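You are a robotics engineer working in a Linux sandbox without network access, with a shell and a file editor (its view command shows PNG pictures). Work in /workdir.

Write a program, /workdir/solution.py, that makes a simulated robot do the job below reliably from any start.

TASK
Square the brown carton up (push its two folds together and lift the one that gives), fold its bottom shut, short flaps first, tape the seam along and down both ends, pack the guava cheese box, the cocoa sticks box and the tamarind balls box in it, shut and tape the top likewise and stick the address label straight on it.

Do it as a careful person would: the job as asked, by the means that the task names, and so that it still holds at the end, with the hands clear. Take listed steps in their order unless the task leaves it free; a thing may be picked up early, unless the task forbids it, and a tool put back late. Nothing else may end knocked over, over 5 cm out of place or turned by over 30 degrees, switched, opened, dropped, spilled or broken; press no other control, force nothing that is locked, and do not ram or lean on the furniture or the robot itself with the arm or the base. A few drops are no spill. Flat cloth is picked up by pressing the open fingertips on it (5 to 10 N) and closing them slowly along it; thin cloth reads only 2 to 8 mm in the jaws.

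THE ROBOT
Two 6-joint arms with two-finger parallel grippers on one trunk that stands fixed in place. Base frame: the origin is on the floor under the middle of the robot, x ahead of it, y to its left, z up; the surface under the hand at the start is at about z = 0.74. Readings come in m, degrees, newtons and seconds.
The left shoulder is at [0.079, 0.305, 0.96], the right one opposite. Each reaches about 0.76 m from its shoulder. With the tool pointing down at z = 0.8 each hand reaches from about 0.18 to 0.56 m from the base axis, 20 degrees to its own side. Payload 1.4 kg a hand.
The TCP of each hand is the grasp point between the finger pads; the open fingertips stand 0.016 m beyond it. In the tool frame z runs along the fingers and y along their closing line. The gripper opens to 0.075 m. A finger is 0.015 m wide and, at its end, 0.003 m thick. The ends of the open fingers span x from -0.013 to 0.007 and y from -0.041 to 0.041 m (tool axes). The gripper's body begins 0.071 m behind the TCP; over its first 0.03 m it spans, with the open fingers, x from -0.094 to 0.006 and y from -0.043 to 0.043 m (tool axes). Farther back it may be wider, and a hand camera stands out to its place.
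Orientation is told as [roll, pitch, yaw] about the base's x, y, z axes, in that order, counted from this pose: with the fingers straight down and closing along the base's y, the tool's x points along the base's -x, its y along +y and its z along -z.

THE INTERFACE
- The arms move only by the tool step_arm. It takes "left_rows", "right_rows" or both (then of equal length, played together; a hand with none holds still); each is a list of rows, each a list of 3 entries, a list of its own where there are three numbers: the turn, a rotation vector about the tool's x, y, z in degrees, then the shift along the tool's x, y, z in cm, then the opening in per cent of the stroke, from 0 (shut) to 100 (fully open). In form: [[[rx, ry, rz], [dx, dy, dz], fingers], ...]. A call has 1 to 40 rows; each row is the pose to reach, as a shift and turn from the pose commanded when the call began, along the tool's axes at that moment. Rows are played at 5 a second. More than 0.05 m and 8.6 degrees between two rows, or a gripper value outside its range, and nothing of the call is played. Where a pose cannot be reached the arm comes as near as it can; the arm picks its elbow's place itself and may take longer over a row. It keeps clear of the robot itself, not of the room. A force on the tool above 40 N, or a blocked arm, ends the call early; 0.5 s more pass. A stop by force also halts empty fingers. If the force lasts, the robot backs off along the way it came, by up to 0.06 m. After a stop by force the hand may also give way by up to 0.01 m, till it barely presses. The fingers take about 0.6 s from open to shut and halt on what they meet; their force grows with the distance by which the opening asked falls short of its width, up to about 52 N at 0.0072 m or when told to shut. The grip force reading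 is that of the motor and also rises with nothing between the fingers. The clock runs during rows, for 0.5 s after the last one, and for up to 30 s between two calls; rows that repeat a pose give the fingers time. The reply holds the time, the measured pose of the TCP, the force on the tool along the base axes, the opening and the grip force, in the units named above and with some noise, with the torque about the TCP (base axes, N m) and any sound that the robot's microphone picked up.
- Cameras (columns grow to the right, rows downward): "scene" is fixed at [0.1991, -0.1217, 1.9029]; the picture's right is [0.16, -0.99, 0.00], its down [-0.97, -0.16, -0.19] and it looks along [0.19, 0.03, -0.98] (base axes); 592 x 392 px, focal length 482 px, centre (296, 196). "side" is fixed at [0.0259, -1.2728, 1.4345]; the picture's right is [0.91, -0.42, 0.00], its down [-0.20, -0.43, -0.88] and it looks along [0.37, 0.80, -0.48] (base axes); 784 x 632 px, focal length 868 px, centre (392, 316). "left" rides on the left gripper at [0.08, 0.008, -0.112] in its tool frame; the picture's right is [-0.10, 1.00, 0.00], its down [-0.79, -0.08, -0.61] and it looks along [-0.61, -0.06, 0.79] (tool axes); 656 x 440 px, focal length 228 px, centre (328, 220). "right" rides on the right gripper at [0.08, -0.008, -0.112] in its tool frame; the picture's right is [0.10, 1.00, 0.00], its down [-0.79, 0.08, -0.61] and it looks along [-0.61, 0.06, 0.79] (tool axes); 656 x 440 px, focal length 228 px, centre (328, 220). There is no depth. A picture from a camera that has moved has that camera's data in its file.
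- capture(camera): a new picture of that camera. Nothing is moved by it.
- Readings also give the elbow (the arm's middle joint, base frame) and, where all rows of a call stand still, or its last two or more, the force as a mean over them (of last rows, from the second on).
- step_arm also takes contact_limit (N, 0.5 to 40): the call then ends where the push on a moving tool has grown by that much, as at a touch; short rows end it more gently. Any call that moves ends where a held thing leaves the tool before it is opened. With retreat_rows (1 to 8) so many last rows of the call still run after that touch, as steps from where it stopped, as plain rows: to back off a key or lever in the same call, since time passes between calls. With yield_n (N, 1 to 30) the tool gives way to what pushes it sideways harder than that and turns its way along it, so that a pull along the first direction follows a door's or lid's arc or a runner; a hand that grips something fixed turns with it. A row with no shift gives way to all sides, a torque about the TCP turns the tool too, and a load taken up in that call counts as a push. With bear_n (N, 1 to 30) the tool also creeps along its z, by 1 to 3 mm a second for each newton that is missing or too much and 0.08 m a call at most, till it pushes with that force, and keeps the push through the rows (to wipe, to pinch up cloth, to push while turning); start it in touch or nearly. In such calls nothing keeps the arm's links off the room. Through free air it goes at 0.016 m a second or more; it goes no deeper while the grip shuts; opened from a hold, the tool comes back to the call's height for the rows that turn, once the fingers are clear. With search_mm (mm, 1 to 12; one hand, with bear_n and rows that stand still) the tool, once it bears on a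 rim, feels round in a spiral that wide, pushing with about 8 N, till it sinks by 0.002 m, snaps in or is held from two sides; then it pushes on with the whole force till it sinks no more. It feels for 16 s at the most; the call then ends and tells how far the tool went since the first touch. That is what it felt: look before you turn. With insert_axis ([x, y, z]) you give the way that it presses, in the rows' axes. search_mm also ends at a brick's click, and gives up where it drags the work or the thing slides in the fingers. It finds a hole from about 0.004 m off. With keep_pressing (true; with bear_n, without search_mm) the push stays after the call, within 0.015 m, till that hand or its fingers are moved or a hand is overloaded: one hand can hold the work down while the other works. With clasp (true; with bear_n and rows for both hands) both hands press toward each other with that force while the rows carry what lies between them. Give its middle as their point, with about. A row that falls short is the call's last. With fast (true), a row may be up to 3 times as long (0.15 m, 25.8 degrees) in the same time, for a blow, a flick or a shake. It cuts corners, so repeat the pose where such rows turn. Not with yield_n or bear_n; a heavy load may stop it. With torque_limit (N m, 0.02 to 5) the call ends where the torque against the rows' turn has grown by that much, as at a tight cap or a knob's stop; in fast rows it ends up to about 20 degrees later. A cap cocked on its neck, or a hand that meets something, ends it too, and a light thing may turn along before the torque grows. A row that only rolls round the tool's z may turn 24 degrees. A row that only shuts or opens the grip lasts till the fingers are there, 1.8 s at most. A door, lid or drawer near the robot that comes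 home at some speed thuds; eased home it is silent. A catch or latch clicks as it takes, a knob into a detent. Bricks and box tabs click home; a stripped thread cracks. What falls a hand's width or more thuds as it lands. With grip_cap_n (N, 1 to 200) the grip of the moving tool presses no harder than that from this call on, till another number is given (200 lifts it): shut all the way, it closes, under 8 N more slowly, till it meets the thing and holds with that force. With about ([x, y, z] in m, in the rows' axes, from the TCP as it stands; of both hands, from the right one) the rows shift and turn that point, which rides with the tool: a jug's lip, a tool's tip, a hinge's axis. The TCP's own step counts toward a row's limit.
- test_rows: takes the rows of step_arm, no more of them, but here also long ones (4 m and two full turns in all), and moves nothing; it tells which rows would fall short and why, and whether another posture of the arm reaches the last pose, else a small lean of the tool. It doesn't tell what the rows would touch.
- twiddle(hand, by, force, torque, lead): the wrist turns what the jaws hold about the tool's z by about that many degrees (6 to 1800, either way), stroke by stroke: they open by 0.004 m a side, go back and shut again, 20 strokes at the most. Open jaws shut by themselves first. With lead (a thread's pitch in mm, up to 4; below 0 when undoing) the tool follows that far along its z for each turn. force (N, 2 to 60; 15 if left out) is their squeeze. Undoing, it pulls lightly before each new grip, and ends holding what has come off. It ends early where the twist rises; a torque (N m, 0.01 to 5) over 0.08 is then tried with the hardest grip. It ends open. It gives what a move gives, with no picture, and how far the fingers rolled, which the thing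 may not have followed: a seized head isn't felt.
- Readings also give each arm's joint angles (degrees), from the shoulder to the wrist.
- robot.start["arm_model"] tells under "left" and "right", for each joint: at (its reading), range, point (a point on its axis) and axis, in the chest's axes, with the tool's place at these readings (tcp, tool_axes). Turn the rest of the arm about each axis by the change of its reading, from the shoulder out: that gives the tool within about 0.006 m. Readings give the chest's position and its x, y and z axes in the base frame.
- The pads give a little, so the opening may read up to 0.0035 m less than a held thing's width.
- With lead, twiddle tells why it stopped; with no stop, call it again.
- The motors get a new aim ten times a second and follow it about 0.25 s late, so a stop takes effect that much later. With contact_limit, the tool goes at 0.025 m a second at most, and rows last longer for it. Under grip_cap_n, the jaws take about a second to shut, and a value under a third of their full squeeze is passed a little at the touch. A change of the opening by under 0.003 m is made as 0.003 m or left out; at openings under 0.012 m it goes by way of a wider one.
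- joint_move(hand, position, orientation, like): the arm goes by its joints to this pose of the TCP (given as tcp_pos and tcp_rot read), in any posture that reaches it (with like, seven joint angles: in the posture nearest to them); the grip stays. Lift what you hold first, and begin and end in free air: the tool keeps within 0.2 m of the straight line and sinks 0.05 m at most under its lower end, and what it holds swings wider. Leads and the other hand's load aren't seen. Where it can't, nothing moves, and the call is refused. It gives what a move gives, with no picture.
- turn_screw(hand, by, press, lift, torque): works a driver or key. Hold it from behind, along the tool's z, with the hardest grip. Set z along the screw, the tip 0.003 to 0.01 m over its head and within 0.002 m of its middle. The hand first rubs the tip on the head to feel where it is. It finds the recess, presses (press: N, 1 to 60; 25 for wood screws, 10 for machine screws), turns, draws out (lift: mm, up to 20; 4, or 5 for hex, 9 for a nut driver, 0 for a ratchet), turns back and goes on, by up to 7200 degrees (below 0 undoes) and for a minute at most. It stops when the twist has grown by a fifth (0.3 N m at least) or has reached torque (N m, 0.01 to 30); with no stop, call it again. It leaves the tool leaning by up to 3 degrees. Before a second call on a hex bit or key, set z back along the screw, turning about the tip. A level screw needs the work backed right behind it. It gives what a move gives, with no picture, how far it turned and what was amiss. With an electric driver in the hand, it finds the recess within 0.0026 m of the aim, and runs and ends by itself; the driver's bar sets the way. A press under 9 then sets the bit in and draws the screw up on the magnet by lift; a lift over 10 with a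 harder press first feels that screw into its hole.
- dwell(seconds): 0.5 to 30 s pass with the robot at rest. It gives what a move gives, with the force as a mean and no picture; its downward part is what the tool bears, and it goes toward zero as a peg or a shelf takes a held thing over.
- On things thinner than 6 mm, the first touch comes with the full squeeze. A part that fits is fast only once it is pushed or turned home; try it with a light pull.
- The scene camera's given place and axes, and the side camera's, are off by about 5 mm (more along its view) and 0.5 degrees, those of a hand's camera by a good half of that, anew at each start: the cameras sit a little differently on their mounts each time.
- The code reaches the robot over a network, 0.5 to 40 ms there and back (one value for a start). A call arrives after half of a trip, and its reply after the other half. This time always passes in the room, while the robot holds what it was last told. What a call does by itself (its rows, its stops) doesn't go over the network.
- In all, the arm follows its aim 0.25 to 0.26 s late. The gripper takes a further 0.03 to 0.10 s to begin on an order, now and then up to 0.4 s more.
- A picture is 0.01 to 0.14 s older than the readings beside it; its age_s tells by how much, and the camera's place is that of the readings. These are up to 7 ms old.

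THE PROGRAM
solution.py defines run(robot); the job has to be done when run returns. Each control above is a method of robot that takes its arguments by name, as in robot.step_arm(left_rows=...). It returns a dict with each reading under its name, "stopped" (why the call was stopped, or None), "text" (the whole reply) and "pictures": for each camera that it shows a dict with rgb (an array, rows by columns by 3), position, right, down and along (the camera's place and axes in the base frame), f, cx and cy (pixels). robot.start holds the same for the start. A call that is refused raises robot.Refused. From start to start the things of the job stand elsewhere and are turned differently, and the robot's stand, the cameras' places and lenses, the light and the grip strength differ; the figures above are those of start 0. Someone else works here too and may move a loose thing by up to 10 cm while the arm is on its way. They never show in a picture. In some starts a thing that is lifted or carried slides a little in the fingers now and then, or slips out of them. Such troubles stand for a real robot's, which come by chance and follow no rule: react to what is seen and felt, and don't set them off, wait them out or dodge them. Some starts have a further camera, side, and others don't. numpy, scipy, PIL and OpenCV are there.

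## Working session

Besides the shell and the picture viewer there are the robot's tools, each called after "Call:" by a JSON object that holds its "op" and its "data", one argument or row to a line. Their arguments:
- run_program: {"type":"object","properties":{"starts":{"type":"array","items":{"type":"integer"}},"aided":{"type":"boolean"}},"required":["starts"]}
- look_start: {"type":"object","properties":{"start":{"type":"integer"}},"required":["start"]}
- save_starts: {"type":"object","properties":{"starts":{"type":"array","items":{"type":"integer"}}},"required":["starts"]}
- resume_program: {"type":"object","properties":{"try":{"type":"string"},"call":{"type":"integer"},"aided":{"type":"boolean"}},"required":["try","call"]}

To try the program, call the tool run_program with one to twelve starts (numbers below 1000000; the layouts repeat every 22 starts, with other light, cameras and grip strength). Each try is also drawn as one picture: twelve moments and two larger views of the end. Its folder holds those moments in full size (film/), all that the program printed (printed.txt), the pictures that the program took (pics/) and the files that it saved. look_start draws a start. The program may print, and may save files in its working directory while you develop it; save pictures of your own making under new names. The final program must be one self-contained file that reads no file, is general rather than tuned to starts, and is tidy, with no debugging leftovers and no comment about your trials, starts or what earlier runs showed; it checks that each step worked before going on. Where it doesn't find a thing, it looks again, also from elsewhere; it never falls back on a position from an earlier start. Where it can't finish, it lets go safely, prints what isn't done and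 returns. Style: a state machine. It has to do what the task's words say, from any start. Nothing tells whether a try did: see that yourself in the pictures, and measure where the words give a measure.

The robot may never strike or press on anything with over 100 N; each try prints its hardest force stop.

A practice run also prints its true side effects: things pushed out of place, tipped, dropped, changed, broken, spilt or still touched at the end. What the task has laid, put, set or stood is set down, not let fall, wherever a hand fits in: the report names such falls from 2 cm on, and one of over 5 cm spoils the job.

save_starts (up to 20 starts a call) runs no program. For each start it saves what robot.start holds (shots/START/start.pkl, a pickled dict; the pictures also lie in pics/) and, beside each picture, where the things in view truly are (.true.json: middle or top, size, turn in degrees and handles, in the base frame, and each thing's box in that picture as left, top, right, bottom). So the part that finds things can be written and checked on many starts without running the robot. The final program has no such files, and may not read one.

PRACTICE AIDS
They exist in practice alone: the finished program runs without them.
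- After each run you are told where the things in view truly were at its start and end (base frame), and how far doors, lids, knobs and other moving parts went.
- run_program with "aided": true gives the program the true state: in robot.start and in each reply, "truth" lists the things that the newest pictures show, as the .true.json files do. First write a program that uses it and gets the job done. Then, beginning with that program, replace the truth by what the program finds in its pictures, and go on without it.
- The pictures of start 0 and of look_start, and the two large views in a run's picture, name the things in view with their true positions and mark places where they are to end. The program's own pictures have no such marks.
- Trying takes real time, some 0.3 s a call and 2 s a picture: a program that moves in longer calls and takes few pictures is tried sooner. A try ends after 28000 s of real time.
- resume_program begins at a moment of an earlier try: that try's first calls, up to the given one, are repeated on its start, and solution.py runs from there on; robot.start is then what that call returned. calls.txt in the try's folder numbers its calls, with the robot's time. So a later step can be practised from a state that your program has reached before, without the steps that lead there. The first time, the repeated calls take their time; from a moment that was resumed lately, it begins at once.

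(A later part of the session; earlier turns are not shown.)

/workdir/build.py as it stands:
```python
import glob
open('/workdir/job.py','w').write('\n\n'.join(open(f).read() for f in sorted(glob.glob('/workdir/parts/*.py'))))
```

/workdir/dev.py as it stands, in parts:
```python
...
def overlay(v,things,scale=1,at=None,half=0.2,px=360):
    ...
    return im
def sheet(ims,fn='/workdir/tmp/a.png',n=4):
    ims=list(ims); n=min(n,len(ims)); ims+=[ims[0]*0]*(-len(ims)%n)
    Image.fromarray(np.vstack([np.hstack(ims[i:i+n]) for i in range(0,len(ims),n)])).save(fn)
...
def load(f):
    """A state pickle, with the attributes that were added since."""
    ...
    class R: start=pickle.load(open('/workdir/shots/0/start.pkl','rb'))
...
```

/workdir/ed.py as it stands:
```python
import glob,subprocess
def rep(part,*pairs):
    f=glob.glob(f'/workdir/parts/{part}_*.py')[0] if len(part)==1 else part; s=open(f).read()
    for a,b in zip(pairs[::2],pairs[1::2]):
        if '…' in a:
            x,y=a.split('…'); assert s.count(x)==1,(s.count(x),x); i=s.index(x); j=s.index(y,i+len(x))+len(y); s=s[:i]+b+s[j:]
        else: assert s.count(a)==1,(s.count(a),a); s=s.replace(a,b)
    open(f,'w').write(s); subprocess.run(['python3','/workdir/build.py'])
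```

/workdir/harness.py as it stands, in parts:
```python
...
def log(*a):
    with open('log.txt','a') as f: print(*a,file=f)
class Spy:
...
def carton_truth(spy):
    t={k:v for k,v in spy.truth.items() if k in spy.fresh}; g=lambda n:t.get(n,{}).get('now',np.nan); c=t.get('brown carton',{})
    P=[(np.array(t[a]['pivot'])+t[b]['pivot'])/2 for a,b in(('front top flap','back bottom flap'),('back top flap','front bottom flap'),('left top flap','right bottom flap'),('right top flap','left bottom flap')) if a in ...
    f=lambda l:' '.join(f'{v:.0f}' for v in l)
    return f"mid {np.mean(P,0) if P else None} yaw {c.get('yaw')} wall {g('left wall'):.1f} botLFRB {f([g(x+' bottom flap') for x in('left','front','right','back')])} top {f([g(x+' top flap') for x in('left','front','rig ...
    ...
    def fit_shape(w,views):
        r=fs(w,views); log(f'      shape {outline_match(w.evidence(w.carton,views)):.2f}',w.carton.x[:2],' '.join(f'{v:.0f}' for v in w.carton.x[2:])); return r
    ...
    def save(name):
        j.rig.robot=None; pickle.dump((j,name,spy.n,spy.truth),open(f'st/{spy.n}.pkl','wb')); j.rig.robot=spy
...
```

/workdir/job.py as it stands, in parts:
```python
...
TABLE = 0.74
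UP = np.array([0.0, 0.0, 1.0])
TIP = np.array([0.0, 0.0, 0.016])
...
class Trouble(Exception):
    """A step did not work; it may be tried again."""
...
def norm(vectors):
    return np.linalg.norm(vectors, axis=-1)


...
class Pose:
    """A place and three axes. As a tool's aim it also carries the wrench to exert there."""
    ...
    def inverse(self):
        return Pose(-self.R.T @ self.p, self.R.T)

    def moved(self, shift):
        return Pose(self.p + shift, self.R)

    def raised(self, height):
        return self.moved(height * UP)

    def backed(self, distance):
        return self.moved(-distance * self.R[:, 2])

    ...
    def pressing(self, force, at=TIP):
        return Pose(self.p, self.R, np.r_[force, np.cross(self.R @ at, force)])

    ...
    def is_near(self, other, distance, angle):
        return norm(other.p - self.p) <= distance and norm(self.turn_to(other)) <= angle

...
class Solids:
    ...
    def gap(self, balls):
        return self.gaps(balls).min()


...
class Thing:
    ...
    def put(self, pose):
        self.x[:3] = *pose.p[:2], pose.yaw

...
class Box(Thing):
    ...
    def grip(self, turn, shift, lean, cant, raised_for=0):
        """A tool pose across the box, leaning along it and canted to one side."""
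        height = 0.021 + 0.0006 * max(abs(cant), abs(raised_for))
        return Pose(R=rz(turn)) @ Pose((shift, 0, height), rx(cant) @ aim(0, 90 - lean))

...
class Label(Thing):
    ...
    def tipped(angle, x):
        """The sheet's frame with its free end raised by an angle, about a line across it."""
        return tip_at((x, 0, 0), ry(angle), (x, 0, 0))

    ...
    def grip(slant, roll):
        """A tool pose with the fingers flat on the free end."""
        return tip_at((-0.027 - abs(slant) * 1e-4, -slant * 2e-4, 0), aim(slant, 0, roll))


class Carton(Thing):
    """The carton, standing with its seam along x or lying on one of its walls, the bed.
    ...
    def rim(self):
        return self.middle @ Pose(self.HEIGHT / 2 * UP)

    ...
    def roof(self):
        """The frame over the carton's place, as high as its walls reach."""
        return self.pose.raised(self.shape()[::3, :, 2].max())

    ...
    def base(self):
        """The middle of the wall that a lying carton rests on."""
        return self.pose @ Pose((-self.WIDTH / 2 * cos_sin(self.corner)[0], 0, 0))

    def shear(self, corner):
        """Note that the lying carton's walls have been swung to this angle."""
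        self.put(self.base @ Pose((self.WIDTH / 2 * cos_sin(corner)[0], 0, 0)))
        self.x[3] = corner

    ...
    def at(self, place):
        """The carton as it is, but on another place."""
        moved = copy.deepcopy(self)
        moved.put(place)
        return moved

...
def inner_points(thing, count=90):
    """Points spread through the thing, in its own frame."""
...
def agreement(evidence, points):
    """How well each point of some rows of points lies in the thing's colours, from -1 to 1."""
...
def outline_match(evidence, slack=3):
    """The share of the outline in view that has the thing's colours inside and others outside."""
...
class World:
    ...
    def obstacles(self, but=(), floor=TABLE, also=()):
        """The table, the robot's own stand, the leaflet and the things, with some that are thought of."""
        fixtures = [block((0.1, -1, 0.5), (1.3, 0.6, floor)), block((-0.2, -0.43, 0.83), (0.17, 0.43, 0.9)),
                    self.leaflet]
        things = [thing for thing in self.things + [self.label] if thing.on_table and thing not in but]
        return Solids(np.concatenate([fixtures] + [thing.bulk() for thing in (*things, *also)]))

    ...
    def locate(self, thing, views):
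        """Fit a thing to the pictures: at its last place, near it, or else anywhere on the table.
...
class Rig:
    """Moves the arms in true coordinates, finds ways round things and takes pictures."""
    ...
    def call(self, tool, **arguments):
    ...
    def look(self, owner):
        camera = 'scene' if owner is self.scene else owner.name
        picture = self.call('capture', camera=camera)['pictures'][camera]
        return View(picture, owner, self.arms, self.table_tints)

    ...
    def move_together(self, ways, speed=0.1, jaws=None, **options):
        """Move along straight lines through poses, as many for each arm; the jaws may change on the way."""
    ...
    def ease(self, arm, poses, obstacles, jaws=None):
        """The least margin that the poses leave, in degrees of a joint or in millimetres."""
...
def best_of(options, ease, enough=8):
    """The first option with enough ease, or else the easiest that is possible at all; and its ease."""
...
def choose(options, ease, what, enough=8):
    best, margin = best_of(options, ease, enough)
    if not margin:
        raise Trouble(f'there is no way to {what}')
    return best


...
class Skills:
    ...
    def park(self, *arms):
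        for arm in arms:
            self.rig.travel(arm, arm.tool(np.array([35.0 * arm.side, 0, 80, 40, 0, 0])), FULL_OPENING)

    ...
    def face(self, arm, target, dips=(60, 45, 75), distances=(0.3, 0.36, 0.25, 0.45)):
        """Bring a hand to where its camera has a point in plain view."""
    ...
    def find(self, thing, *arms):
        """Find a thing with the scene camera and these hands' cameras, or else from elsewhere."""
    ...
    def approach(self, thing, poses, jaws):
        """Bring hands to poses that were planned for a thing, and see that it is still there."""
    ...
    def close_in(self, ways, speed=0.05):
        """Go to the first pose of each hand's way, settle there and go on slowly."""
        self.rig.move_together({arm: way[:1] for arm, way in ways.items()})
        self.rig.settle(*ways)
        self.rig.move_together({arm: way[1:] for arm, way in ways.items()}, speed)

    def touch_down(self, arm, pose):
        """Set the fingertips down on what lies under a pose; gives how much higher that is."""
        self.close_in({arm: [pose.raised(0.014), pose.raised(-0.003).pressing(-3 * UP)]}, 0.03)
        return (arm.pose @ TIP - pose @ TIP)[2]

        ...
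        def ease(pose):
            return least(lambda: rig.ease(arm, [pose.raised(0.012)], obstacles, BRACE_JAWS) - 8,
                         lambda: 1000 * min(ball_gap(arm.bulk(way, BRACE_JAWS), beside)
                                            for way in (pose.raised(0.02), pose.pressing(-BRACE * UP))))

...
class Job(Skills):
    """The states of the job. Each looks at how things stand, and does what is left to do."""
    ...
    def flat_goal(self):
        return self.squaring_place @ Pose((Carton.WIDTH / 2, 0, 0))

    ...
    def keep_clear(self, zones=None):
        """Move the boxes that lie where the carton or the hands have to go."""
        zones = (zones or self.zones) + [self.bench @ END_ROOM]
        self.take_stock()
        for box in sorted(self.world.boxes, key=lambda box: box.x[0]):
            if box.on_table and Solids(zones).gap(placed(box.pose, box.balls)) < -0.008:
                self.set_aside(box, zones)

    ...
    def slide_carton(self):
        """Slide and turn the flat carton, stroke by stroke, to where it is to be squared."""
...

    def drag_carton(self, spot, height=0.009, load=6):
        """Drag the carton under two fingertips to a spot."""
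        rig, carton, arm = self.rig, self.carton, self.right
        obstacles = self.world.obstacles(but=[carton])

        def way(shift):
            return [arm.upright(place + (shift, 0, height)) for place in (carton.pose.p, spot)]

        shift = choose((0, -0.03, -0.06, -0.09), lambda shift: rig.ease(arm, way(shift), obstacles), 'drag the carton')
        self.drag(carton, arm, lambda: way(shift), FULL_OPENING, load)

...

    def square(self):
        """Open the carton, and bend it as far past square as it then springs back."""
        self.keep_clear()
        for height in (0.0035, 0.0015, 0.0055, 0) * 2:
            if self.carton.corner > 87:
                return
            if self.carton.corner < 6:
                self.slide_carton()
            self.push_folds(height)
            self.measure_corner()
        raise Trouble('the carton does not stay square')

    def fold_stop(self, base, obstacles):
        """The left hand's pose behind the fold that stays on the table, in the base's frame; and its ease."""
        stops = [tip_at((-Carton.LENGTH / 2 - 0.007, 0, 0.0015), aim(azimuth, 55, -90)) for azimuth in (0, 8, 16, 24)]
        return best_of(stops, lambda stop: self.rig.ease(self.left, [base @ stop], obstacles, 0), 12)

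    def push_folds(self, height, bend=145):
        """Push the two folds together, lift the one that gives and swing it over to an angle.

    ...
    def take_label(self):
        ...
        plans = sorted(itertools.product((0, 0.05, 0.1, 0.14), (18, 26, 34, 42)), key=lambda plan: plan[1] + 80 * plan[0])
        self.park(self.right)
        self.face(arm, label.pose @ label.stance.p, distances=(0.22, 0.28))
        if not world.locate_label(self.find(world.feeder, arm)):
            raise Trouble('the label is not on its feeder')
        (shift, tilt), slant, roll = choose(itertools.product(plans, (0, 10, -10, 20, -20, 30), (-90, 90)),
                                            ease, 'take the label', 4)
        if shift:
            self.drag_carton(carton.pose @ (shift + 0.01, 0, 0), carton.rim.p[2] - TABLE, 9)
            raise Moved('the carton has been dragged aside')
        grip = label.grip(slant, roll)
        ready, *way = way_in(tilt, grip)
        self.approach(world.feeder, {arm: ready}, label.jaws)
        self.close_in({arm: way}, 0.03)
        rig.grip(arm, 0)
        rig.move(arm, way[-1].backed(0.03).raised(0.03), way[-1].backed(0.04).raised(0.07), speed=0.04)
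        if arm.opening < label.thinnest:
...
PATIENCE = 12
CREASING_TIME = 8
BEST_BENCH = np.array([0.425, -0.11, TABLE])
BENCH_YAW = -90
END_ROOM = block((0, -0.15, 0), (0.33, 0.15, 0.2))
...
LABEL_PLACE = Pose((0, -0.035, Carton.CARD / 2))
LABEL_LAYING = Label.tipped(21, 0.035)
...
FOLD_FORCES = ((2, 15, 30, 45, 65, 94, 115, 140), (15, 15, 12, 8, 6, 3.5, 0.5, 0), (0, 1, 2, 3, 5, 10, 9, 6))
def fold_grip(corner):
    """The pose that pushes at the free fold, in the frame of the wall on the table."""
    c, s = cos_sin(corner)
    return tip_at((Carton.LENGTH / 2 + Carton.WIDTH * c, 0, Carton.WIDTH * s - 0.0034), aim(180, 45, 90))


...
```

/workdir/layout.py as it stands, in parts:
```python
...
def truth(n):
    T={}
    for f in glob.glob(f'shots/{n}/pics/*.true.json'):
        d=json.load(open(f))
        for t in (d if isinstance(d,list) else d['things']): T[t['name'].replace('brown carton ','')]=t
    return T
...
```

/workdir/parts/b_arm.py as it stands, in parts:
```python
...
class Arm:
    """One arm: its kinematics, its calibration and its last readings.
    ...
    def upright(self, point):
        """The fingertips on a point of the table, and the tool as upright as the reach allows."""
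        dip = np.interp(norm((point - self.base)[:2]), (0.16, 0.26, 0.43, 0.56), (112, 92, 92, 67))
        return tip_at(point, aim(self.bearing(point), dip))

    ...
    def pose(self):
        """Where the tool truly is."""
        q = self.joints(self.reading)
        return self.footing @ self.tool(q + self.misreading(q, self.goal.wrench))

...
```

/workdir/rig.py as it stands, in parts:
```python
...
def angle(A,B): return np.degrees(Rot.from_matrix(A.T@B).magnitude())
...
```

```bash
cd /workdir && cat > _t.py <<'E'
from ed import rep
rep('h','''    def square(self):…raise Trouble('the carton does not stay square')
''','''    def square(self):
        """Open the carton, and bend it as far past square as it then springs back."""
        carton = self.carton
        self.keep_clear()
        for jaws in (0.005, 0.008, 0.003) * 3:
            if carton.handled:
                self.measure_corner()
                if carton.corner < NEARLY_FLAT:
                    self.drag_carton(self.flat_goal.p, load=10)
                    carton.shear(2)
            if carton.corner > 87:
                return
            if carton.corner < NEARLY_FLAT:
                self.slide_carton()
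            elif not carton.base.is_near(self.squaring_place, 0.03, 180):
                self.drag_carton(carton.pose.p + self.squaring_place.p - carton.base.p)
            self.push_folds(jaws if carton.corner < NEARLY_FLAT else 0.022)
        raise Trouble('the carton does not stay square')
''','''    def push_folds(self, height, bend=145):…self.world.fit_shape(self.find(carton, *rig.arms))
''','''    def push_folds(self, jaws, bend=145):
        """Push the two folds together, lift the one that gives and swing it over to an angle.

        The flat carton gives only to a push between its two layers: the lower finger slides on the
        table, and the jaws stand so far open that the upper one meets that gap. A fold that has
        risen already is taken between the two fingertips.
        """
        rig, carton, left, right = self.rig, self.carton, self.left, self.right
        start = carton.corner
        flat = start < NEARLY_FLAT

        def fold(corner):
            return carton.base @ fold_grip(corner).moved((0, 0, 0.003) if flat else (-0.006, 0, 0.002))

        def pushed(corner, effort):
            push, down = (effort * np.interp(corner, FOLD_FORCES[0], forces) for forces in FOLD_FORCES[1:])
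            return {left: stop.pressing(0.9 * push * outward - 6 * UP),
                    right: fold(corner).pressing(-push * outward - down * UP)}

        def swing(first, last, arms=rig.arms, effort=1):
            corners = np.linspace(first, last, 8)
            rig.move_together({arm: [pushed(corner, effort)[arm] for corner in corners] for arm in arms}, 0.04)
            return norm(left.pose @ TIP - right.pose @ TIP)

        def gives():
            edge = carton.base @ fold_grip(2)
            edge = edge.raised(self.touch_down(right, edge.moved(0.014 * outward)) - 0.002)
            rig.move_together({left: [stop.pressing(5 * outward - 5 * UP)], right: [edge.pressing(-6 * outward - 3 * UP)]}, 0.03)
            span = swing(2, 2, effort=0.6)
            swing(10, 15, effort=1.15)
            return span - swing(20, 45) > 0.012

        def give_up(corner):
            swing(corner, min(start, 45), effort=0.1)
            rig.move_together({left: [stop.backed(0.05)], right: [fold(min(start, 45)).backed(0.05)]})

        stop = self.fold_stop(carton.base, self.world.obstacles([carton], TABLE - 0.1))[0]
        if not stop:
            raise Trouble('the left hand does not reach the fold')
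        self.approach(carton, {left: (carton.base @ stop).raised(0.05), right: fold(start).backed(0.05)}, {left: 0, right: jaws})
        stop, outward, carton.handled = carton.base @ stop, carton.base.R[:, 0], True
        self.touch_down(left, stop)
        if not flat:
            self.close_in({right: [fold(start).backed(0.025), fold(start)]})
        elif gives():
            rig.grip(right, 0)
        else:
            return give_up(45)
        swing(45 if flat else start, 94)
        if right.lag[2] > 0.018:
            return give_up(94)
        rig.move(left, stop, stop.backed(0.02))
        carton.shear(94)
        self.park(left)
        swing(94, bend, [right])
        rig.call('dwell', seconds=CREASING_TIME)
        rig.move(right, *[fold(corner).pressing(-down * UP) for corner, down in np.linspace((bend, 4), (92, 0), 6)],
                 fold(88).backed(0.06), speed=0.06)
        carton.shear(88)

    def measure_corner(self):
        """See at what angle the walls of the lying carton have come to rest."""
        rig, world, carton = self.rig, self.world, self.carton
        for arm in rig.arms:
            self.face(arm, carton.base.p + 0.07 * UP)
        views = [rig.look(owner) for owner in (rig.scene, *rig.arms)]
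        evidence = world.evidence(carton, views)

        def in_place(corner):
            carton.shear(corner)
            return agreement(evidence, carton.pose @ inner_points(carton, 300)[None]).mean()

        def anywhere(corner):
            carton.shear(corner)
            world.locate(carton, views)
            world.fit_shape(views)
            return outline_match(evidence) - 0.4

        anywhere(choose([max(range(2, 110, 3), key=in_place), 88, 70, 52, 35, 18, 2], anywhere, 'make out the carton', 0.25))
''','CREASING_TIME = 8\n','CREASING_TIME = 8\nNEARLY_FLAT = 10\n',
'''    def drag_carton(self, spot, height=0.009, load=6):''','''    def drag_carton(self, spot, load=6):''',
'''arm.upright(place + (shift, 0, height)) for place''','''arm.upright(place + (shift, 0, carton.roof.p[2] - TABLE - 0.002)) for place''',
'''carton.pose @ (shift + 0.01, 0, 0), carton.rim.p[2] - TABLE, 9)''','''carton.pose @ (shift + 0.01, 0, 0), 9)''')
E
python3 _t.py; grep -n "handled" parts/*.py | cut -c1-160; grep -n "def lag" -A4 parts/b_arm.py; python3 -c "
from dev import *
c=Carton(); c.put(Pose((0.4,0,TABLE))); print(c.roof.p[2]-TABLE)"
cat > exp.py <<'E'
import traceback
from dev import *
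from harness import carton_truth
def run(j,log,save):
    spy=j.rig.robot; rig=j.rig; mt=Rig.move_together; n=[0]
    def move(rig,ways,*r,**k):
        mt(rig,ways,*r,**k)
        if any(t.name=='swing' for t in traceback.extract_stack()):
            spy.capture(camera='scene'); b=j.carton.base.inverse()
            log('    ',*[f'{a.name[0]} lag {(b.R@a.lag*1e3).round()}' for a in rig.arms],carton_truth(spy)[:48])
    Rig.move_together=move
    lag=Arm.lag; pf=Job.push_folds
    def push(j,jaws):
        n[0]+=1; log('PUSH',jaws,j.carton.corner)
        Arm.lag=property(lambda a:lag.fget(a)+(0,0,0.1*(traceback.extract_stack()[-2].name=='push_folds'))) if n[0]==1 else lag
        pf(j,jaws,120 if n[0]==2 else 145)
    Job.push_folds=push
    j.square()
E
EXP=1 ./R 119_start30 231
```

```text
parts/c_things.py:12:        self.on_table = self.handled = False
parts/e_world.py:73:        if thing.home is not None and not thing.handled:
parts/e_world.py:75:        thing.on_table, thing.handled = True, False
parts/g_skills.py:129:        arm.load, arm.grip, thing.on_table, thing.handled = thing, grip, False, True
parts/h_job.py:219:            if carton.handled:
parts/h_job.py:278:        stop, outward, carton.handled = carton.base @ stop, carton.base.R[:, 0], True
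parts/h_job.py:577:        if any(self.note_if_packed(box) for box in world.boxes if box.on_table and box.handled):
137:    def lag(self):
138-        """By how much the fingertips fall short of their goal."""
139-        return self.goal @ TIP - self.pose @ TIP
140-
141-    def balls(self, q, jaws=None):
0.012146555609683363
/workdir/runs/119_start30/st/231.pkl
```

Call:
{"op": "resume_program", "data": {
  "try": "119_start30",
  "call": 231,
  "aided": true
}}

```text
start 30: the program ran to its end; ended at 464 s after 62 calls; force stops 0; side effects: none; picture: runs/128_start30/film.png
truly, at the start (base frame, m): brown carton middle [0.468, -0.128, 0.742], turned 7.0 degrees; guava cheese box middle [0.415, 0.228, 0.756], turned -167.0 degrees; brown carton inside top [0.473, -0.173, 0.813], turned 7.0 degrees; cocoa sticks box middle [0.42, 0.352, 0.758], turned 148.0 degrees; tamarind balls box middle [0.46, 0.125, 0.759], turned 89.0 degrees; address label middle [0.533, 0.213, 0.815], turned -94.0 degrees; label feeder middle [0.571, 0.21, 0.777], turned -94.0 degrees; brown carton left top flap middle [0.423, -0.051, 0.748], turned to 0.0 degrees (shut 90.0, open 0.0); brown carton left wall middle [0.433, -0.133, 0.748], turned to 2.0 degrees (shut 90.0, open 0.0); brown carton front top flap middle [0.457, -0.043, 0.742], turned to 0.0 degrees (shut 90.0, open 0.0); brown carton left bottom flap middle [0.443, -0.214, 0.748], turned to 0.0 degrees (shut 90.0, open 0.0); brown carton front bottom flap middle [0.478, -0.214, 0.742], turned to 0.0 degrees (shut 90.0, open 0.0); brown carton back top flap middle [0.596, -0.026, 0.751], turned to 0.0 degrees (shut 90.0, open 0.0); brown carton back wall middle [0.607, -0.111, 0.751], turned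 to 178.0 degrees (shut 90.0, open 0.0)
truly, at the end (base frame, m): brown carton middle [0.413, -0.131, 0.742], turned -100.0 degrees; guava cheese box middle [0.415, 0.228, 0.756], turned -167.0 degrees; brown carton inside top [0.369, -0.124, 0.813], turned -100.0 degrees; cocoa sticks box middle [0.42, 0.352, 0.758], turned 148.0 degrees; tamarind balls box middle [0.46, 0.125, 0.759], turned 89.0 degrees; address label middle [0.533, 0.213, 0.815], turned -94.0 degrees; brown carton back wall middle [0.412, -0.138, 0.885], turned to 92.7 degrees (shut 90.0, open 0.0); brown carton back bottom flap middle [0.327, -0.123, 0.885], turned to 0.1 degrees (shut 90.0, open 0.0); brown carton back top flap middle [0.497, -0.153, 0.885], turned to 0.0 degrees (shut 90.0, open 0.0); brown carton left bottom flap middle [0.349, -0.015, 0.814], turned to 0.3 degrees (shut 90.0, open 0.0); brown carton left wall middle [0.431, -0.029, 0.814], turned to 87.3 degrees (shut 90.0, open 0.0); brown carton right wall middle [0.394, -0.24, 0.814], turned to 87.3 degrees (shut 90.0, open 0.0); brown carton right bottom flap middle [0.312, -0.225, 0.813], turned to -0.0 degrees (shut 90.0, open 0.0); brown carton left top flap middle [0.512, -0.044, 0.814], turned to 0.4 degrees (shut 90.0, open 0.0); brown carton right top flap middle [0.475, -0.254, 0.813], turned to -0.0 degrees (shut 90.0, open 0.0); brown carton front bottom flap middle [0.328, -0.116, 0.742], turned to 0.0 degrees (shut 90.0, open 0.0)
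truly, parts that move: brown carton left top flap turns from 90 (shut) to 0 (open) degrees: 0 at the start, 0 to 0.4 on the way, 0.4 at the end; brown carton left wall turns from 90 (shut) to 0 (open) degrees: 2 at the start, 2 to 134.2 on the way, 87.3 at the end; brown carton front top flap turns from 90 (shut) to 0 (open) degrees: 0 at the start, 0 to 0.1 on the way, 0.1 at the end; brown carton left bottom flap turns from 90 (shut) to 0 (open) degrees: 0 at the start, 0 to 0.3 on the way, 0.3 at the end; brown carton front bottom flap turns from 90 (shut) to 0 (open) degrees: 0 at the start, 0 to 0 on the way, 0 at the end; brown carton back top flap turns from 90 (shut) to 0 (open) degrees: 0 at the start, 0 to 0 on the way, 0 at the end; brown carton back wall turns from 90 (shut) to 0 (open) degrees: 178 at the start, 45.8 to 178 on the way, 92.7 at the end; brown carton right wall turns from 90 (shut) to 0 (open) degrees: 2 at the start, 2 to 134.2 on the way, 87.3 at the end
```

```bash
cd /workdir && W=110 ./G
```

```text
== runs/128_start30
PUSH .005 2.0
 [239] brown .96 [.415 -.179] -99.3 | [.406 -.175 .746] -99.0 w2.0 b 0 0 -0 _ top 0 0 -0 0
 l lag [-1 0 1] r lag [3 0 1] [.407 -.17 .746] -99.0 w2.0 bo
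 l lag [-2 1 1] r lag [4 1 2] [.407 -.168 .762] -99.0 w15.1 b
 l lag [-1 -0 1] r lag [3 3 2] [.409 -.15 .793] -99.0 w44.7 b
 l lag [-2 -0 1] r lag [6 2 -3] [.417 -.096 .815] -99.0 w95.6 b
 l lag [-2 -1 1] r lag [6 0 -4] [.408 -.157 .786] -99.0 w36.9 b
 [265] brown LOST .16 [.415 -.179] -99.3 | [.408 -.153 .788] -99.0 w38.6 b 0 0 -0 0 top 0 _ -0 0
 shape .36 [.414 -.171] -99 3 -1 1 0 -0 -1 3 0 0
 [265] brown LOST .14 [.425 -.105] -99.1 | [.408 -.153 .788] -99.0 w38.6 b 0 0 -0 0 top 0 _ -0 0
 shape .25 [.424 -.103] -100 93 -1 3 -4 1 -0 3 0 0
 [265] brown LOST .22 [.419 -.13] -99.7 | [.408 -.153 .788] -99.0 w38.6 b 0 0 -0 0 top 0 _ -0 0
 shape .21 [.42 -.128] -100 70 -1 4 -4 1 -0 3 0 0
 [265] brown .45 [.411 -.184] -99.2 | [.408 -.153 .788] -99.0 w38.6 b 0 0 -0 0 top 0 _ -0 0
 shape .88 [.417 -.156] -99 42 1 5 -3 3 5 5 0 5
 [265] brown .50 [.41 -.184] -99.8 | [.408 -.153 .788] -99.0 w38.6 b 0 0 -0 0 top 0 _ -0 0
 shape .84 [.417 -.156] -99 42 0 5 -3 3 6 6 0 5
PUSH .022 41.92011470621629
 [272] brown .65 [.417 -.154] -100.0 | [.408 -.153 .788] -99.0 w38.6 b 0 0 -0 0 top 0 0 -0 _
 l lag [1 2 1] r lag [11 3 -12] [.42 -.087 .815] -99.0 w96.2 b
 l lag [-1 -2 -3] r lag [10 3 -12] [.425 -.057 .803] -99.0 w121.7 
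 [293] brown LOST .10 [.414 -.171] -100.0 | [.412 -.135 .813] -100.0 w87.3 b 0 0 -0 0 top 0 _ -0 0
 shape .10 [.414 -.171] -100 5 0 5 -3 3 6 6 0 5
 [293] brown .73 [.42 -.136] -100.5 | [.412 -.135 .813] -100.0 w87.3 b 0 0 -0 0 top 0 _ -0 0
 shape .89 [.42 -.136] -100 88 2 4 -4 3 1 6 -1 -0
 [293] brown .89 [.42 -.136] -100.4 | [.412 -.135 .813] -100.0 w87.3 b 0 0 -0 0 top 0 _ -0 0
 shape .88 [.42 -.136] -100 88 2 4 -4 3 0 6 -1 -0
```

```bash
cd /workdir && cat > _t.py <<'E'
from ed import rep
rep('h','''        evidence = world.evidence(carton, views)

        def in_place(corner):…'make out the carton', 0.25))
''','''        evidence, believed = world.evidence(carton, views), carton.x

        def match(corner):
            carton.x = believed.copy()
            carton.shear(corner)
            world.locate(carton, views)
            world.fit_shape(views)
            return outline_match(evidence) - 0.4

        corner = best_of((carton.corner, *range(92, 0, -15)), match, 0.25)[0]
        if corner is None:
            carton.x, carton.handled = believed, True
            raise Trouble('the carton cannot be made out')
        match(corner)
''','TABLE - 0.002)) for place','TABLE - 0.003)) for place')
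E
python3 _t.py; S=29 N=14 W=170 ./G 119; S=29 I="take the label|dragged" ./G 119 | head -4; grep -A8 -m1 "take the label" runs/119_start29/log.txt | cut -c1-130;  S=27 N=12 W=170 ./G 119; sed -n '/^class Label/,$p' parts/c_things.py
```

```text
== runs/119_start29
 [841] peek trouble [.339 -.451 .792] 37.0 w89.8 b _ _ _ 90 top 90 90 90 90 l err [0 1 1] F [-6 2 -1] r err [-2 -0 -4] F [1 -1 -0]
While trying to take the label: there is no way to take the label.
[842] t=1340 take the label
 [845] label .76 [.539 .095] 20.6 | 
 TROUBLE: there is no way to take the label ['take_label:2280', 'choose:1199']
 [849] peek trouble None 37.0 w89.8 b _ _ _ _ top 90 90 90 90 l err [0 -0 -1] F [-4 3 -1] r err [-2 0 -3] F [-0 -1 -0]
While trying to take the label: there is no way to take the label.
[850] t=1349 take the label
 [853] label .77 [.538 .094] 20.9 | 
 TROUBLE: there is no way to take the label ['take_label:2280', 'choose:1199']
 [857] peek trouble None 37.0 w89.8 b _ _ _ _ top 90 90 90 90 l err [-1 1 3] F [2 -0 2] r err [-1 0 -3] F [0 -1 0]
While trying to take the label: there is no way to take the label.
Not done: take the label; stick the label on
[858] t=1358 end, real 1702 cpu 217
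== runs/119_start29
[769] t=1225 take the label
 again: the carton has been dragged aside
[785] t=1252 take the label
[769] t=1225 take the label
  [774] label  0.77 [0.539 0.094] 20.8 | 
  [778] brown  0.86 [ 0.42  -0.105] -86.7 | mid [ 0.416 -0.098  0.792] yaw 95.0 wall 89.7 botLFRB 90 90 nan 90 top 90 90 90 90
  [785] brown  0.87 [ 0.429 -0.21 ] -100.8 | mid [ 0.427 -0.201  0.792] yaw 80.0 wall 89.7 botLFRB 90 90 nan 90 top 90 90 90 90
   again: the carton has been dragged aside
[785] t=1252 take the label
  [789] label  0.78 [0.538 0.094] 21.0 | 
  [793] brown  0.88 [ 0.429 -0.209] -101.0 | mid [ 0.427 -0.201  0.792] yaw 80.0 wall 89.7 botLFRB 90 90 nan 90 top 90 90 90 90
  [800] brown  0.89 [ 0.423 -0.264] -109.0 | mid [ 0.423 -0.255  0.792] yaw 72.0 wall 89.7 botLFRB 90 90 nan 90 top 90 90 90 90
== runs/119_start27
[744] t=1173 take the label
 [747] label .74 [.602 .14] 176.8 | 
 TROUBLE: the label is not on its feeder ['take_label:2279']
 [751] peek trouble [.429 -.105 .792] 93.0 w89.9 b _ 90 _ 90 top 90 90 90 90 l err [-0 1 2] F [-6 0 1] r err [-0 2 0] F [1 -0 0]
While trying to take the label: the label is not on its feeder.
[752] t=1183 take the label
 [755] label .59 [.603 .139] -3.1 | 
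 TROUBLE: there is no way to take the label ['take_label:2280', 'choose:1199']
 [759] peek trouble [.429 -.105 .792] 93.0 w89.9 b _ 90 _ 90 top 90 90 90 90 l err [0 1 2] F [-2 -0 2] r err [-0 2 0] F [1 -0 0]
While trying to take the label: there is no way to take the label.
Not done: take the label; stick the label on
[760] t=1192 end, real 1598 cpu 199
class Label(Thing):
    """The white part of the label. The end that stands out from the feeder lies toward -x."""

    SHEET = block((-0.045, -0.03, -0.0002), (0.033, 0.03, 0.0002))
    balls = lattice((-0.045, -0.03, -0.01), (0.045, 0.03, 0))
    weight, jaws, thinnest = 0, 0.03, 0.0002

    def __init__(self):
        super().__init__('address label', {'white': 1})
        self.sigma = np.array([0.003, 0.003, 1.0])
        self.stance = Pose(0.075 * UP)

    def shape(self):
        return self.stance @ self.SHEET[None]

    @staticmethod
    def tipped(angle, x):
        """The sheet's frame with its free end raised by an angle, about a line across it."""
        return tip_at((x, 0, 0), ry(angle), (x, 0, 0))

    @staticmethod
    def grip(slant, roll):
        """A tool pose with the fingers flat on the free end."""
        return tip_at((-0.027 - abs(slant) * 1e-4, -slant * 2e-4, 0), aim(slant, 0, roll))


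class Carton(Thing):
    """The carton, standing with its seam along x or lying on one of its walls, the bed.

    x holds the place and the yaw, the angle between the front and the left wall, and the angles
    by which the four upper and the four lower flaps are folded in. Of a lying carton, the upper
    flaps are those toward -y.
    """

    LENGTH, WIDTH, HEIGHT, FLAP, CARD = 0.21, 0.14, 0.101, 0.0713, 0.0036
    LEFT, FRONT, RIGHT, BACK = range(4)

    def __init__(self):
        super().__init__('brown carton', {'card': 1, 'orange': 0.8})
        self.x = np.r_[0, 0, 0, 2.0, np.zeros(8)]
        self.sigma = np.r_[self.sigma, np.zeros(9)]
        self.bed, self.filled = self.FRONT, False

    @property
    def corner(self):
        return self.x[3]

    @property
    def upper(self):
        return self.x[4:8]

    @property
    def lower(self):
        return self.x[8:]

    def stance(self):
        """The frame in the middle of the four walls, seen from the carton's place on the table."""
        if self.bed is not None:
            frame = self.wall(self.bed)[0]
            return Pose((0, 0, self.CARD / 2 - frame.p @ frame.R[:, 0]), rx(90) @ rz(90) @ frame.R.T)
        legs = self.FLAP * np.cos(np.radians(self.lower[1::2])).max()
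        return Pose((0, 0, self.HEIGHT / 2 + max(legs, self.CARD)))

    @property
    def middle(self):
        return self.pose @ self.stance()

    @property
    def balls(self):
        return lattice(self.shape().min((0, 1)), self.shape().max((0, 1)), 0.04)

    @property
    def rim(self):
        return self.middle @ Pose(self.HEIGHT / 2 * UP)

    @property
    def roof(self):
        """The frame over the carton's place, as high as its walls reach."""
        return self.pose.raised(self.shape()[::3, :, 2].max())

    @property
    def base(self):
        """The middle of the wall that a lying carton rests on."""
        return self.pose @ Pose((-self.WIDTH / 2 * cos_sin(self.corner)[0], 0, 0))

    def shear(self, corner):
        """Note that the lying carton's walls have been swung to this angle."""
        self.put(self.base @ Pose((self.WIDTH / 2 * cos_sin(corner)[0], 0, 0)))
        self.x[3] = corner

    @classmethod
    def made_up(cls, place, bed):
        """A squared carton that lies on a wall, or else stands open on its shut bottom."""
        carton = cls()
        carton.x[3], carton.lower[:], carton.bed = 90, 90 * (bed is None), bed
        return carton.at(place)

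    def at(self, place):
        """The carton as it is, but on another place."""
        moved = copy.deepcopy(self)
        moved.put(place)
        return moved

    def tumbled(self, bed):
        """The carton stood up, or else laid on a wall with its lower flaps named the upper ones."""
        after = copy.deepcopy(self)
        after.bed = bed
        if self.bed is None and bed is not None:
            after.x[3:] = 180 - self.corner, *self.lower[[0, 3, 2, 1]], *self.upper[[0, 3, 2, 1]]
        return after

    def name_sides(self, yaw):
        """Name the walls of the standing carton so that its yaw comes nearest to this one."""
        if abs(nearest(self.x[2], yaw, 360) - yaw) > 90:
            self.x[4:] = *np.roll(self.upper, 2), *np.roll(self.lower, 2)
        self.x[2] = nearest(self.x[2], yaw)

    def wall(self, k):
        """A wall's frame (x inward, z along the tube) in the middle's, and its half sizes."""
        c, s = cos_sin(self.corner)
        sign = 1 if k in (self.RIGHT, self.BACK) else -1
        if k % 2:
            frame = Pose(sign * self.WIDTH / 2 * np.array([c, s, 0]), rz(90 * k))
            halves = self.LENGTH / 2, self.HEIGHT / 2
        else:
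            frame = Pose((sign * self.LENGTH / 2, 0, 0), rz(90 * k + self.corner - 90))
            halves = self.WIDTH / 2, self.HEIGHT / 2 - self.CARD
        return frame @ Pose((-self.CARD / 2, 0, 0)), *halves

    def flap(self, k, angle):
        """The frame of an upper flap at an angle: on its hinge, x inward, z toward its edge."""
        frame, _, height = self.wall(k)
        return self.middle @ frame @ Pose(height * UP, ry(angle))

    def shape(self):
        stance, half, parts = self.stance(), self.CARD / 2, []
        for k in range(4):
            frame, width, height = self.wall(k)
            frame = stance @ frame
            flap = block((-half, 0.002 - width, 0), (half, width - 0.002, self.FLAP))
            parts += [frame @ block((-half, -width - half, -height), (half, width + half, height)),
                      frame @ Pose(height * UP, ry(self.upper[k])) @ flap,
                      frame @ Pose(-height * UP, ry(180 - self.lower[k])) @ flap]
        return np.array(parts)
```

```bash
cd /workdir && cat > _t.py <<'E'
from dev import *
import itertools
for n in (769,785,800):
    j=load(f'runs/119_start29/st/{n}.pkl')[0]
    rig, world, carton, label = j.rig, j.world, j.carton, j.label
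    print(n,carton.x[:3],label.x,j.gun.x)
    def way_in(tilt, grip):
        pose = label.pose @ label.stance @ label.tipped(tilt, -0.015) @ grip
        return [pose.backed(0.04), pose.backed(0.03), pose]
    for arm in rig.arms[:1+(n==769)]:
      for shift in (0,0.05,0.1):
        out=[]
        for tilt in (18,26,34,42):
            res=[]
            for slant,roll in itertools.product((0,10,-10,20,-20,30,-30),(-90,90)):
                moved, grip = carton.at(carton.pose @ Pose((shift, 0, 0))), label.grip(slant, roll)
                ob = world.obstacles([label, carton], also=[moved])
                e=(rig.ease(arm, way_in(tilt, grip), ob, label.jaws),rig.ease(arm, [moved.rim @ LABEL_PLACE @ LABEL_LAYING @ grip], ob, 0.015))
                res.append((round(min(e),1),round(e[0]),round(e[1]),slant,roll))
            out.append(tuple(map(float,max(res))))
        print(arm.name,shift,str(out).replace('.0',''))
E
python3 _t.py; grep -A12 -m1 "take the label" runs/119_start27/log.txt | cut -c1-130; ls runs/119_start27/im | tail -12 | tr '\n' ' '
```

```text
769 [  0.419  -0.106 -86.921] [ 0.499  0.079 20.491] [ 0.469 -0.611 28.152]
left 0 [(-1.9, -2, 4, -20, -90), (1, 4, 1, -30, -90), (-1.2, -1, 1, -30, -90), (-0.4, 0, 10, 20, 90)]
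left 0.05 [(1.4, 4, 1, -10, 90), (1.4, 7, 1, -10, 90), (1.4, 11, 1, -10, 90), (3.4, 3, 8, 0, 90)]
left 0.1 [(10.9, 16, 11, 0, 90), (10.9, 24, 11, 0, 90), (10.9, 28, 11, 0, 90), (10.9, 26, 11, 0, 90)]
right 0 [(-18.4, -17, -18, 20, 90), (-15.7, -16, -7, 30, 90), (-13.7, -14, -7, 30, 90), (-11.6, -12, -7, 30, 90)]
right 0.05 [(-13.7, -14, -5, 30, -90), (-4.6, -1, -5, 30, -90), (-4.6, -2, -5, 30, -90), (-4.6, 8, -5, 30, -90)]
right 0.1 [(-5.5, -5, -5, 20, 90), (-1.3, -1, 11, 30, -90), (-1.1, -1, 11, 30, -90), (9.1, 9, 11, 30, -90)]
785 [   0.429   -0.21  -100.839] [ 0.499  0.079 20.355] [ 0.469 -0.611 28.152]
left 0 [(3.9, 5, 4, 10, 90), (3.9, 9, 4, 10, 90), (3.9, 20, 4, 10, 90), (3.9, 18, 4, 10, 90)]
left 0.05 [(6.8, 12, 7, 10, 90), (6.8, 20, 7, 10, 90), (6.8, 20, 7, 10, 90), (6.8, 18, 7, 10, 90)]
left 0.1 [(9.1, 12, 9, 10, 90), (9.1, 20, 9, 10, 90), (9.1, 20, 9, 10, 90), (9.1, 18, 9, 10, 90)]
800 [   0.423   -0.264 -108.97 ] [ 0.499  0.079 20.371] [ 0.469 -0.611 28.152]
left 0 [(-0.3, 12, 0, 10, 90), (3.8, 4, 5, 20, 90), (3.9, 4, 5, 20, 90), (0.5, 0, 5, 20, 90)]
left 0.05 [(3.1, 12, 3, 10, 90), (3.8, 4, 7, 20, 90), (3.9, 4, 7, 20, 90), (3.1, 18, 3, 10, 90)]
left 0.1 [(5.7, 12, 6, 10, 90), (5.7, 20, 6, 10, 90), (5.7, 20, 6, 10, 90), (5.7, 18, 6, 10, 90)]
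[716] t=1130 take the label
  [721] label  0.66 [0.602 0.14 ] -4.1 | 
  [725] label  0.70 [0.601 0.135] -3.5 | 
   TROUBLE: the left hand missed the label ['take_label:2292']
  [734] peek trouble mid [ 0.429 -0.105  0.792] yaw 93.0 wall 89.9 botLFRB nan 90 nan nan top 90 90 90 90 l err [-1. -2. -2.] F [ 
While trying to take the label: the left hand missed the label.
[736] t=1164 take the label
  [739] label  0.62 [0.603 0.139] -3.3 | 
   TROUBLE: there is no way to take the label ['take_label:2280', 'choose:1199']
  [743] peek trouble mid [ 0.429 -0.105  0.792] yaw 93.0 wall 89.9 botLFRB nan 90 nan nan top 90 90 90 90 l err [2. 1. 3.] F [-8. 
While trying to take the label: there is no way to take the label.
[744] t=1173 take the label
  [747] label  0.74 [0.602 0.14 ] 176.8 | 
0725.pkl 0725.png 0734p.png 0739.pkl 0739.png 0743p.png 0747.pkl 0747.png 0751p.png 0755.pkl 0755.png 0759p.png 
```

```bash
cd /workdir && a=""; for s in 22 23 26 31; do n=$(grep -A1 "stick the label on" runs/119_start$s/log.txt | grep -o "\[[0-9]*\] brown" | tr -dc 0-9); a="$a 119_$s:$n"; done; echo $a; cat > _t.py <<E
from dev import *
ims=[]
for k in "$a".split():
    r,n=k.split(':'); w,t,views,truth=pickle.load(open(f"runs/{r.replace('_','_start')}/im/{int(n):04d}.pkl",'rb'))
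    L=truth['address label']; print({a:b for a,b in L.items() if a in('middle','yaw','size','top')})
    ims+=[overlay(v,[],at=w.carton.rim@LABEL_PLACE.p+(0,0,.045),half=0.1,px=250) for v in (views[0],views[2])]
Image.fromarray(np.vstack([np.hstack([np.array(i) for i in ims[k::2]]) for k in (0,1)])).save('tmp/a.png')
E
python3 _t.py; sed -n '/def evidence/,/^def search/p' parts/d_vision.py | grep -v '^$' | head -130
```

```text
119_22:799 119_23:841 119_26:773 119_31:789
{'size': [0.06, 0.09, 0.0], 'yaw': -180.0}
{'size': [0.06, 0.09, 0.0], 'yaw': -178.0}
{'size': [0.06, 0.09, 0.0], 'yaw': -178.0}
{'size': [0.06, 0.09, 0.0], 'yaw': -178.0}
    def evidence(self, thing, others):
        """Per pixel: 1 in the thing's colours, -1 in others, 0 where something may hide it.
        Thin print on it is passed over, and white amid its colours counts half, as a gleam.
        """
        weights = np.array([thing.colours.get(name, -1) for name in COLOURS], np.float32)
        shown = cv2.morphologyEx(weights[self.colour], cv2.MORPH_CLOSE, np.ones((5, 5)))
        shown += np.float32((shown == 0) & (cv2.blur(np.float32(shown == 1), (61, 61)) > 0.05)) / 2
        hidden = self.robot.copy()
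        for other in others:
            hidden |= cv2.dilate(self.draw(other.bulk())[0], np.ones((3, 3)))
        return shown * (1 - hidden)
    def outline(self, thing):
        """Pixels round a thing's silhouette, as a function that follows the thing, and their normals."""
        mask, edges = self.draw(thing.blocks())
        corners = self.project(thing.blocks().reshape(-1, 3))[0]
        counts = np.minimum(norm(corners[edges[:, 1]] - corners[edges[:, 0]]) / 3, 25).astype(int)
        first, last = np.repeat(edges, counts, 0).T
        share = np.concatenate([[]] + [(np.arange(n) + 0.5) / n for n in counts])[:, None]
        outward = unit(corners[last] - corners[first])[:, ::-1] * (1, -1)
        def samples():
            points = thing.blocks().reshape(-1, 3)
            return self.project(points[first] * (1 - share) + points[last] * share)[0]
        outer = look_up(mask, samples() + 2 * outward) == 0
        return lambda: samples()[outer], outward[outer]
    def outline_term(self, thing, evidence, reach):
        """Match the thing's outline to colour steps within reach; gives the misfit's function."""
        samples, outward = self.outline(thing)
        pixels = samples()
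        steps = np.arange(-reach - 3, reach + 3) + 0.5
        profile = look_up(evidence, pixels[:, None] + steps[:, None] * outward[:, None])
        windows = np.lib.stride_tricks.sliding_window_view(profile, 6, axis=1)
        contrast = windows @ np.repeat([1 / 6, -1 / 6], 3)
        offsets = np.arange(-reach, reach + 1)
        best = (contrast - 0.15 * np.abs(offsets) / reach).argmax(1)
        each = np.arange(len(best))
        found = pixels + outward * (offsets[best] + windows[each, best].sum(1) / 2)[:, None]
        good = contrast[each, best] > 0.65
        if good.sum() < 4:
            return None
        return lambda: ((samples() - found) * outward).sum(1)[good]
def look_up(image, pixels):
    """Interpolate an image at a row or at rows of pixels; 0 outside of it."""
    if not pixels.size:
        return np.zeros(pixels.shape[:-1])
    rows = pixels.astype(np.float32).reshape(-1, *pixels.shape[-2:])
    return cv2.remap(image, rows, None, cv2.INTER_LINEAR).reshape(pixels.shape[:-1])
def improve(priors, terms, tolerance):
    """One robust Gauss-Newton step on the x of all that priors names.
    Each term is a function that gives misfits in pixels, with what it depends on.
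    """
    slots = [(item, k) for item in priors for k in np.flatnonzero(item.sigma)]
    normal = np.eye(len(slots))
    slope = np.array([(item.x[k] - priors[item][k]) / item.sigma[k] for item, k in slots])
    for function, depends in terms:
        misfit = function()
        jacobian = np.zeros((len(misfit), len(slots)))
        for column, (item, k) in enumerate(slots):
            if item in depends:
                item.x[k] += 1e-3 * item.sigma[k]
                jacobian[:, column] = (function() - misfit) / 1e-3
                item.x[k] -= 1e-3 * item.sigma[k]
        weighted = jacobian.T / (tolerance + misfit ** 2 / tolerance) ** 2
        normal += weighted @ jacobian
        slope += weighted @ misfit
    for (item, k), step in zip(slots, np.linalg.solve(normal, slope)):
        item.x[k] -= step * item.sigma[k]
def fit(priors, evidence, reaches, extra_terms=()):
    """Fit outlines from coarse to fine; evidence holds an image for each (thing, view)."""
    for reach in reaches:
        terms = [(view.outline_term(thing, image, reach), (thing, view.owner))
                 for (thing, view), image in evidence.items()]
        improve(priors, [term for term in terms if term[0]] + list(extra_terms), reach / 2.5)
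def inner_points(thing, count=90):
    """Points spread through the thing, in its own frame."""
    random, parts = np.random.default_rng(0), thing.shape()
    edges = parts[:, [4, 2, 1]] - parts[:, :1]
    volumes = norm(edges).prod(1)
    chosen = random.choice(len(parts), count, p=volumes / volumes.sum())
    return parts[chosen, 0] + np.einsum('ni,nij->nj', random.random((count, 3)), edges[chosen])
def agreement(evidence, points):
    """How well each point of some rows of points lies in the thing's colours, from -1 to 1."""
    total, seen = 0, 0
    for (_, view), image in evidence.items():
        pixels, depths = view.project(points)
        values = look_up(image, pixels) * (depths > 0.03)
        total, seen = total + values, seen + np.abs(values)
    return total / np.maximum(seen, 1)
def outline_match(evidence, slack=3):
    """The share of the outline in view that has the thing's colours inside and others outside."""
    matches, seen = 0, 10
    for (thing, view), image in evidence.items():
        samples, outward = view.outline(thing)
        inside, outside = (look_up(image, samples() + step * outward) for step in (-slack, slack))
        matches += ((inside > 0.4) & (outside < -0.4)).sum()
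        seen += (np.abs(inside * outside) > 0.16).sum()
    return matches / seen
def is_there(thing, evidence):
    """Whether the pictures speak for the thing's place, and less against it."""
    votes = agreement(evidence, thing.pose @ inner_points(thing)[None])
    return (votes > 0.2).mean() > max(0.25, 1.2 * (votes < -0.2).mean())
def is_gone(thing, evidence):
    return (agreement(evidence, thing.pose @ inner_points(thing)[None]) < -0.2).mean() > 0.4
def search(thing, evidence, spots, yaws):
```

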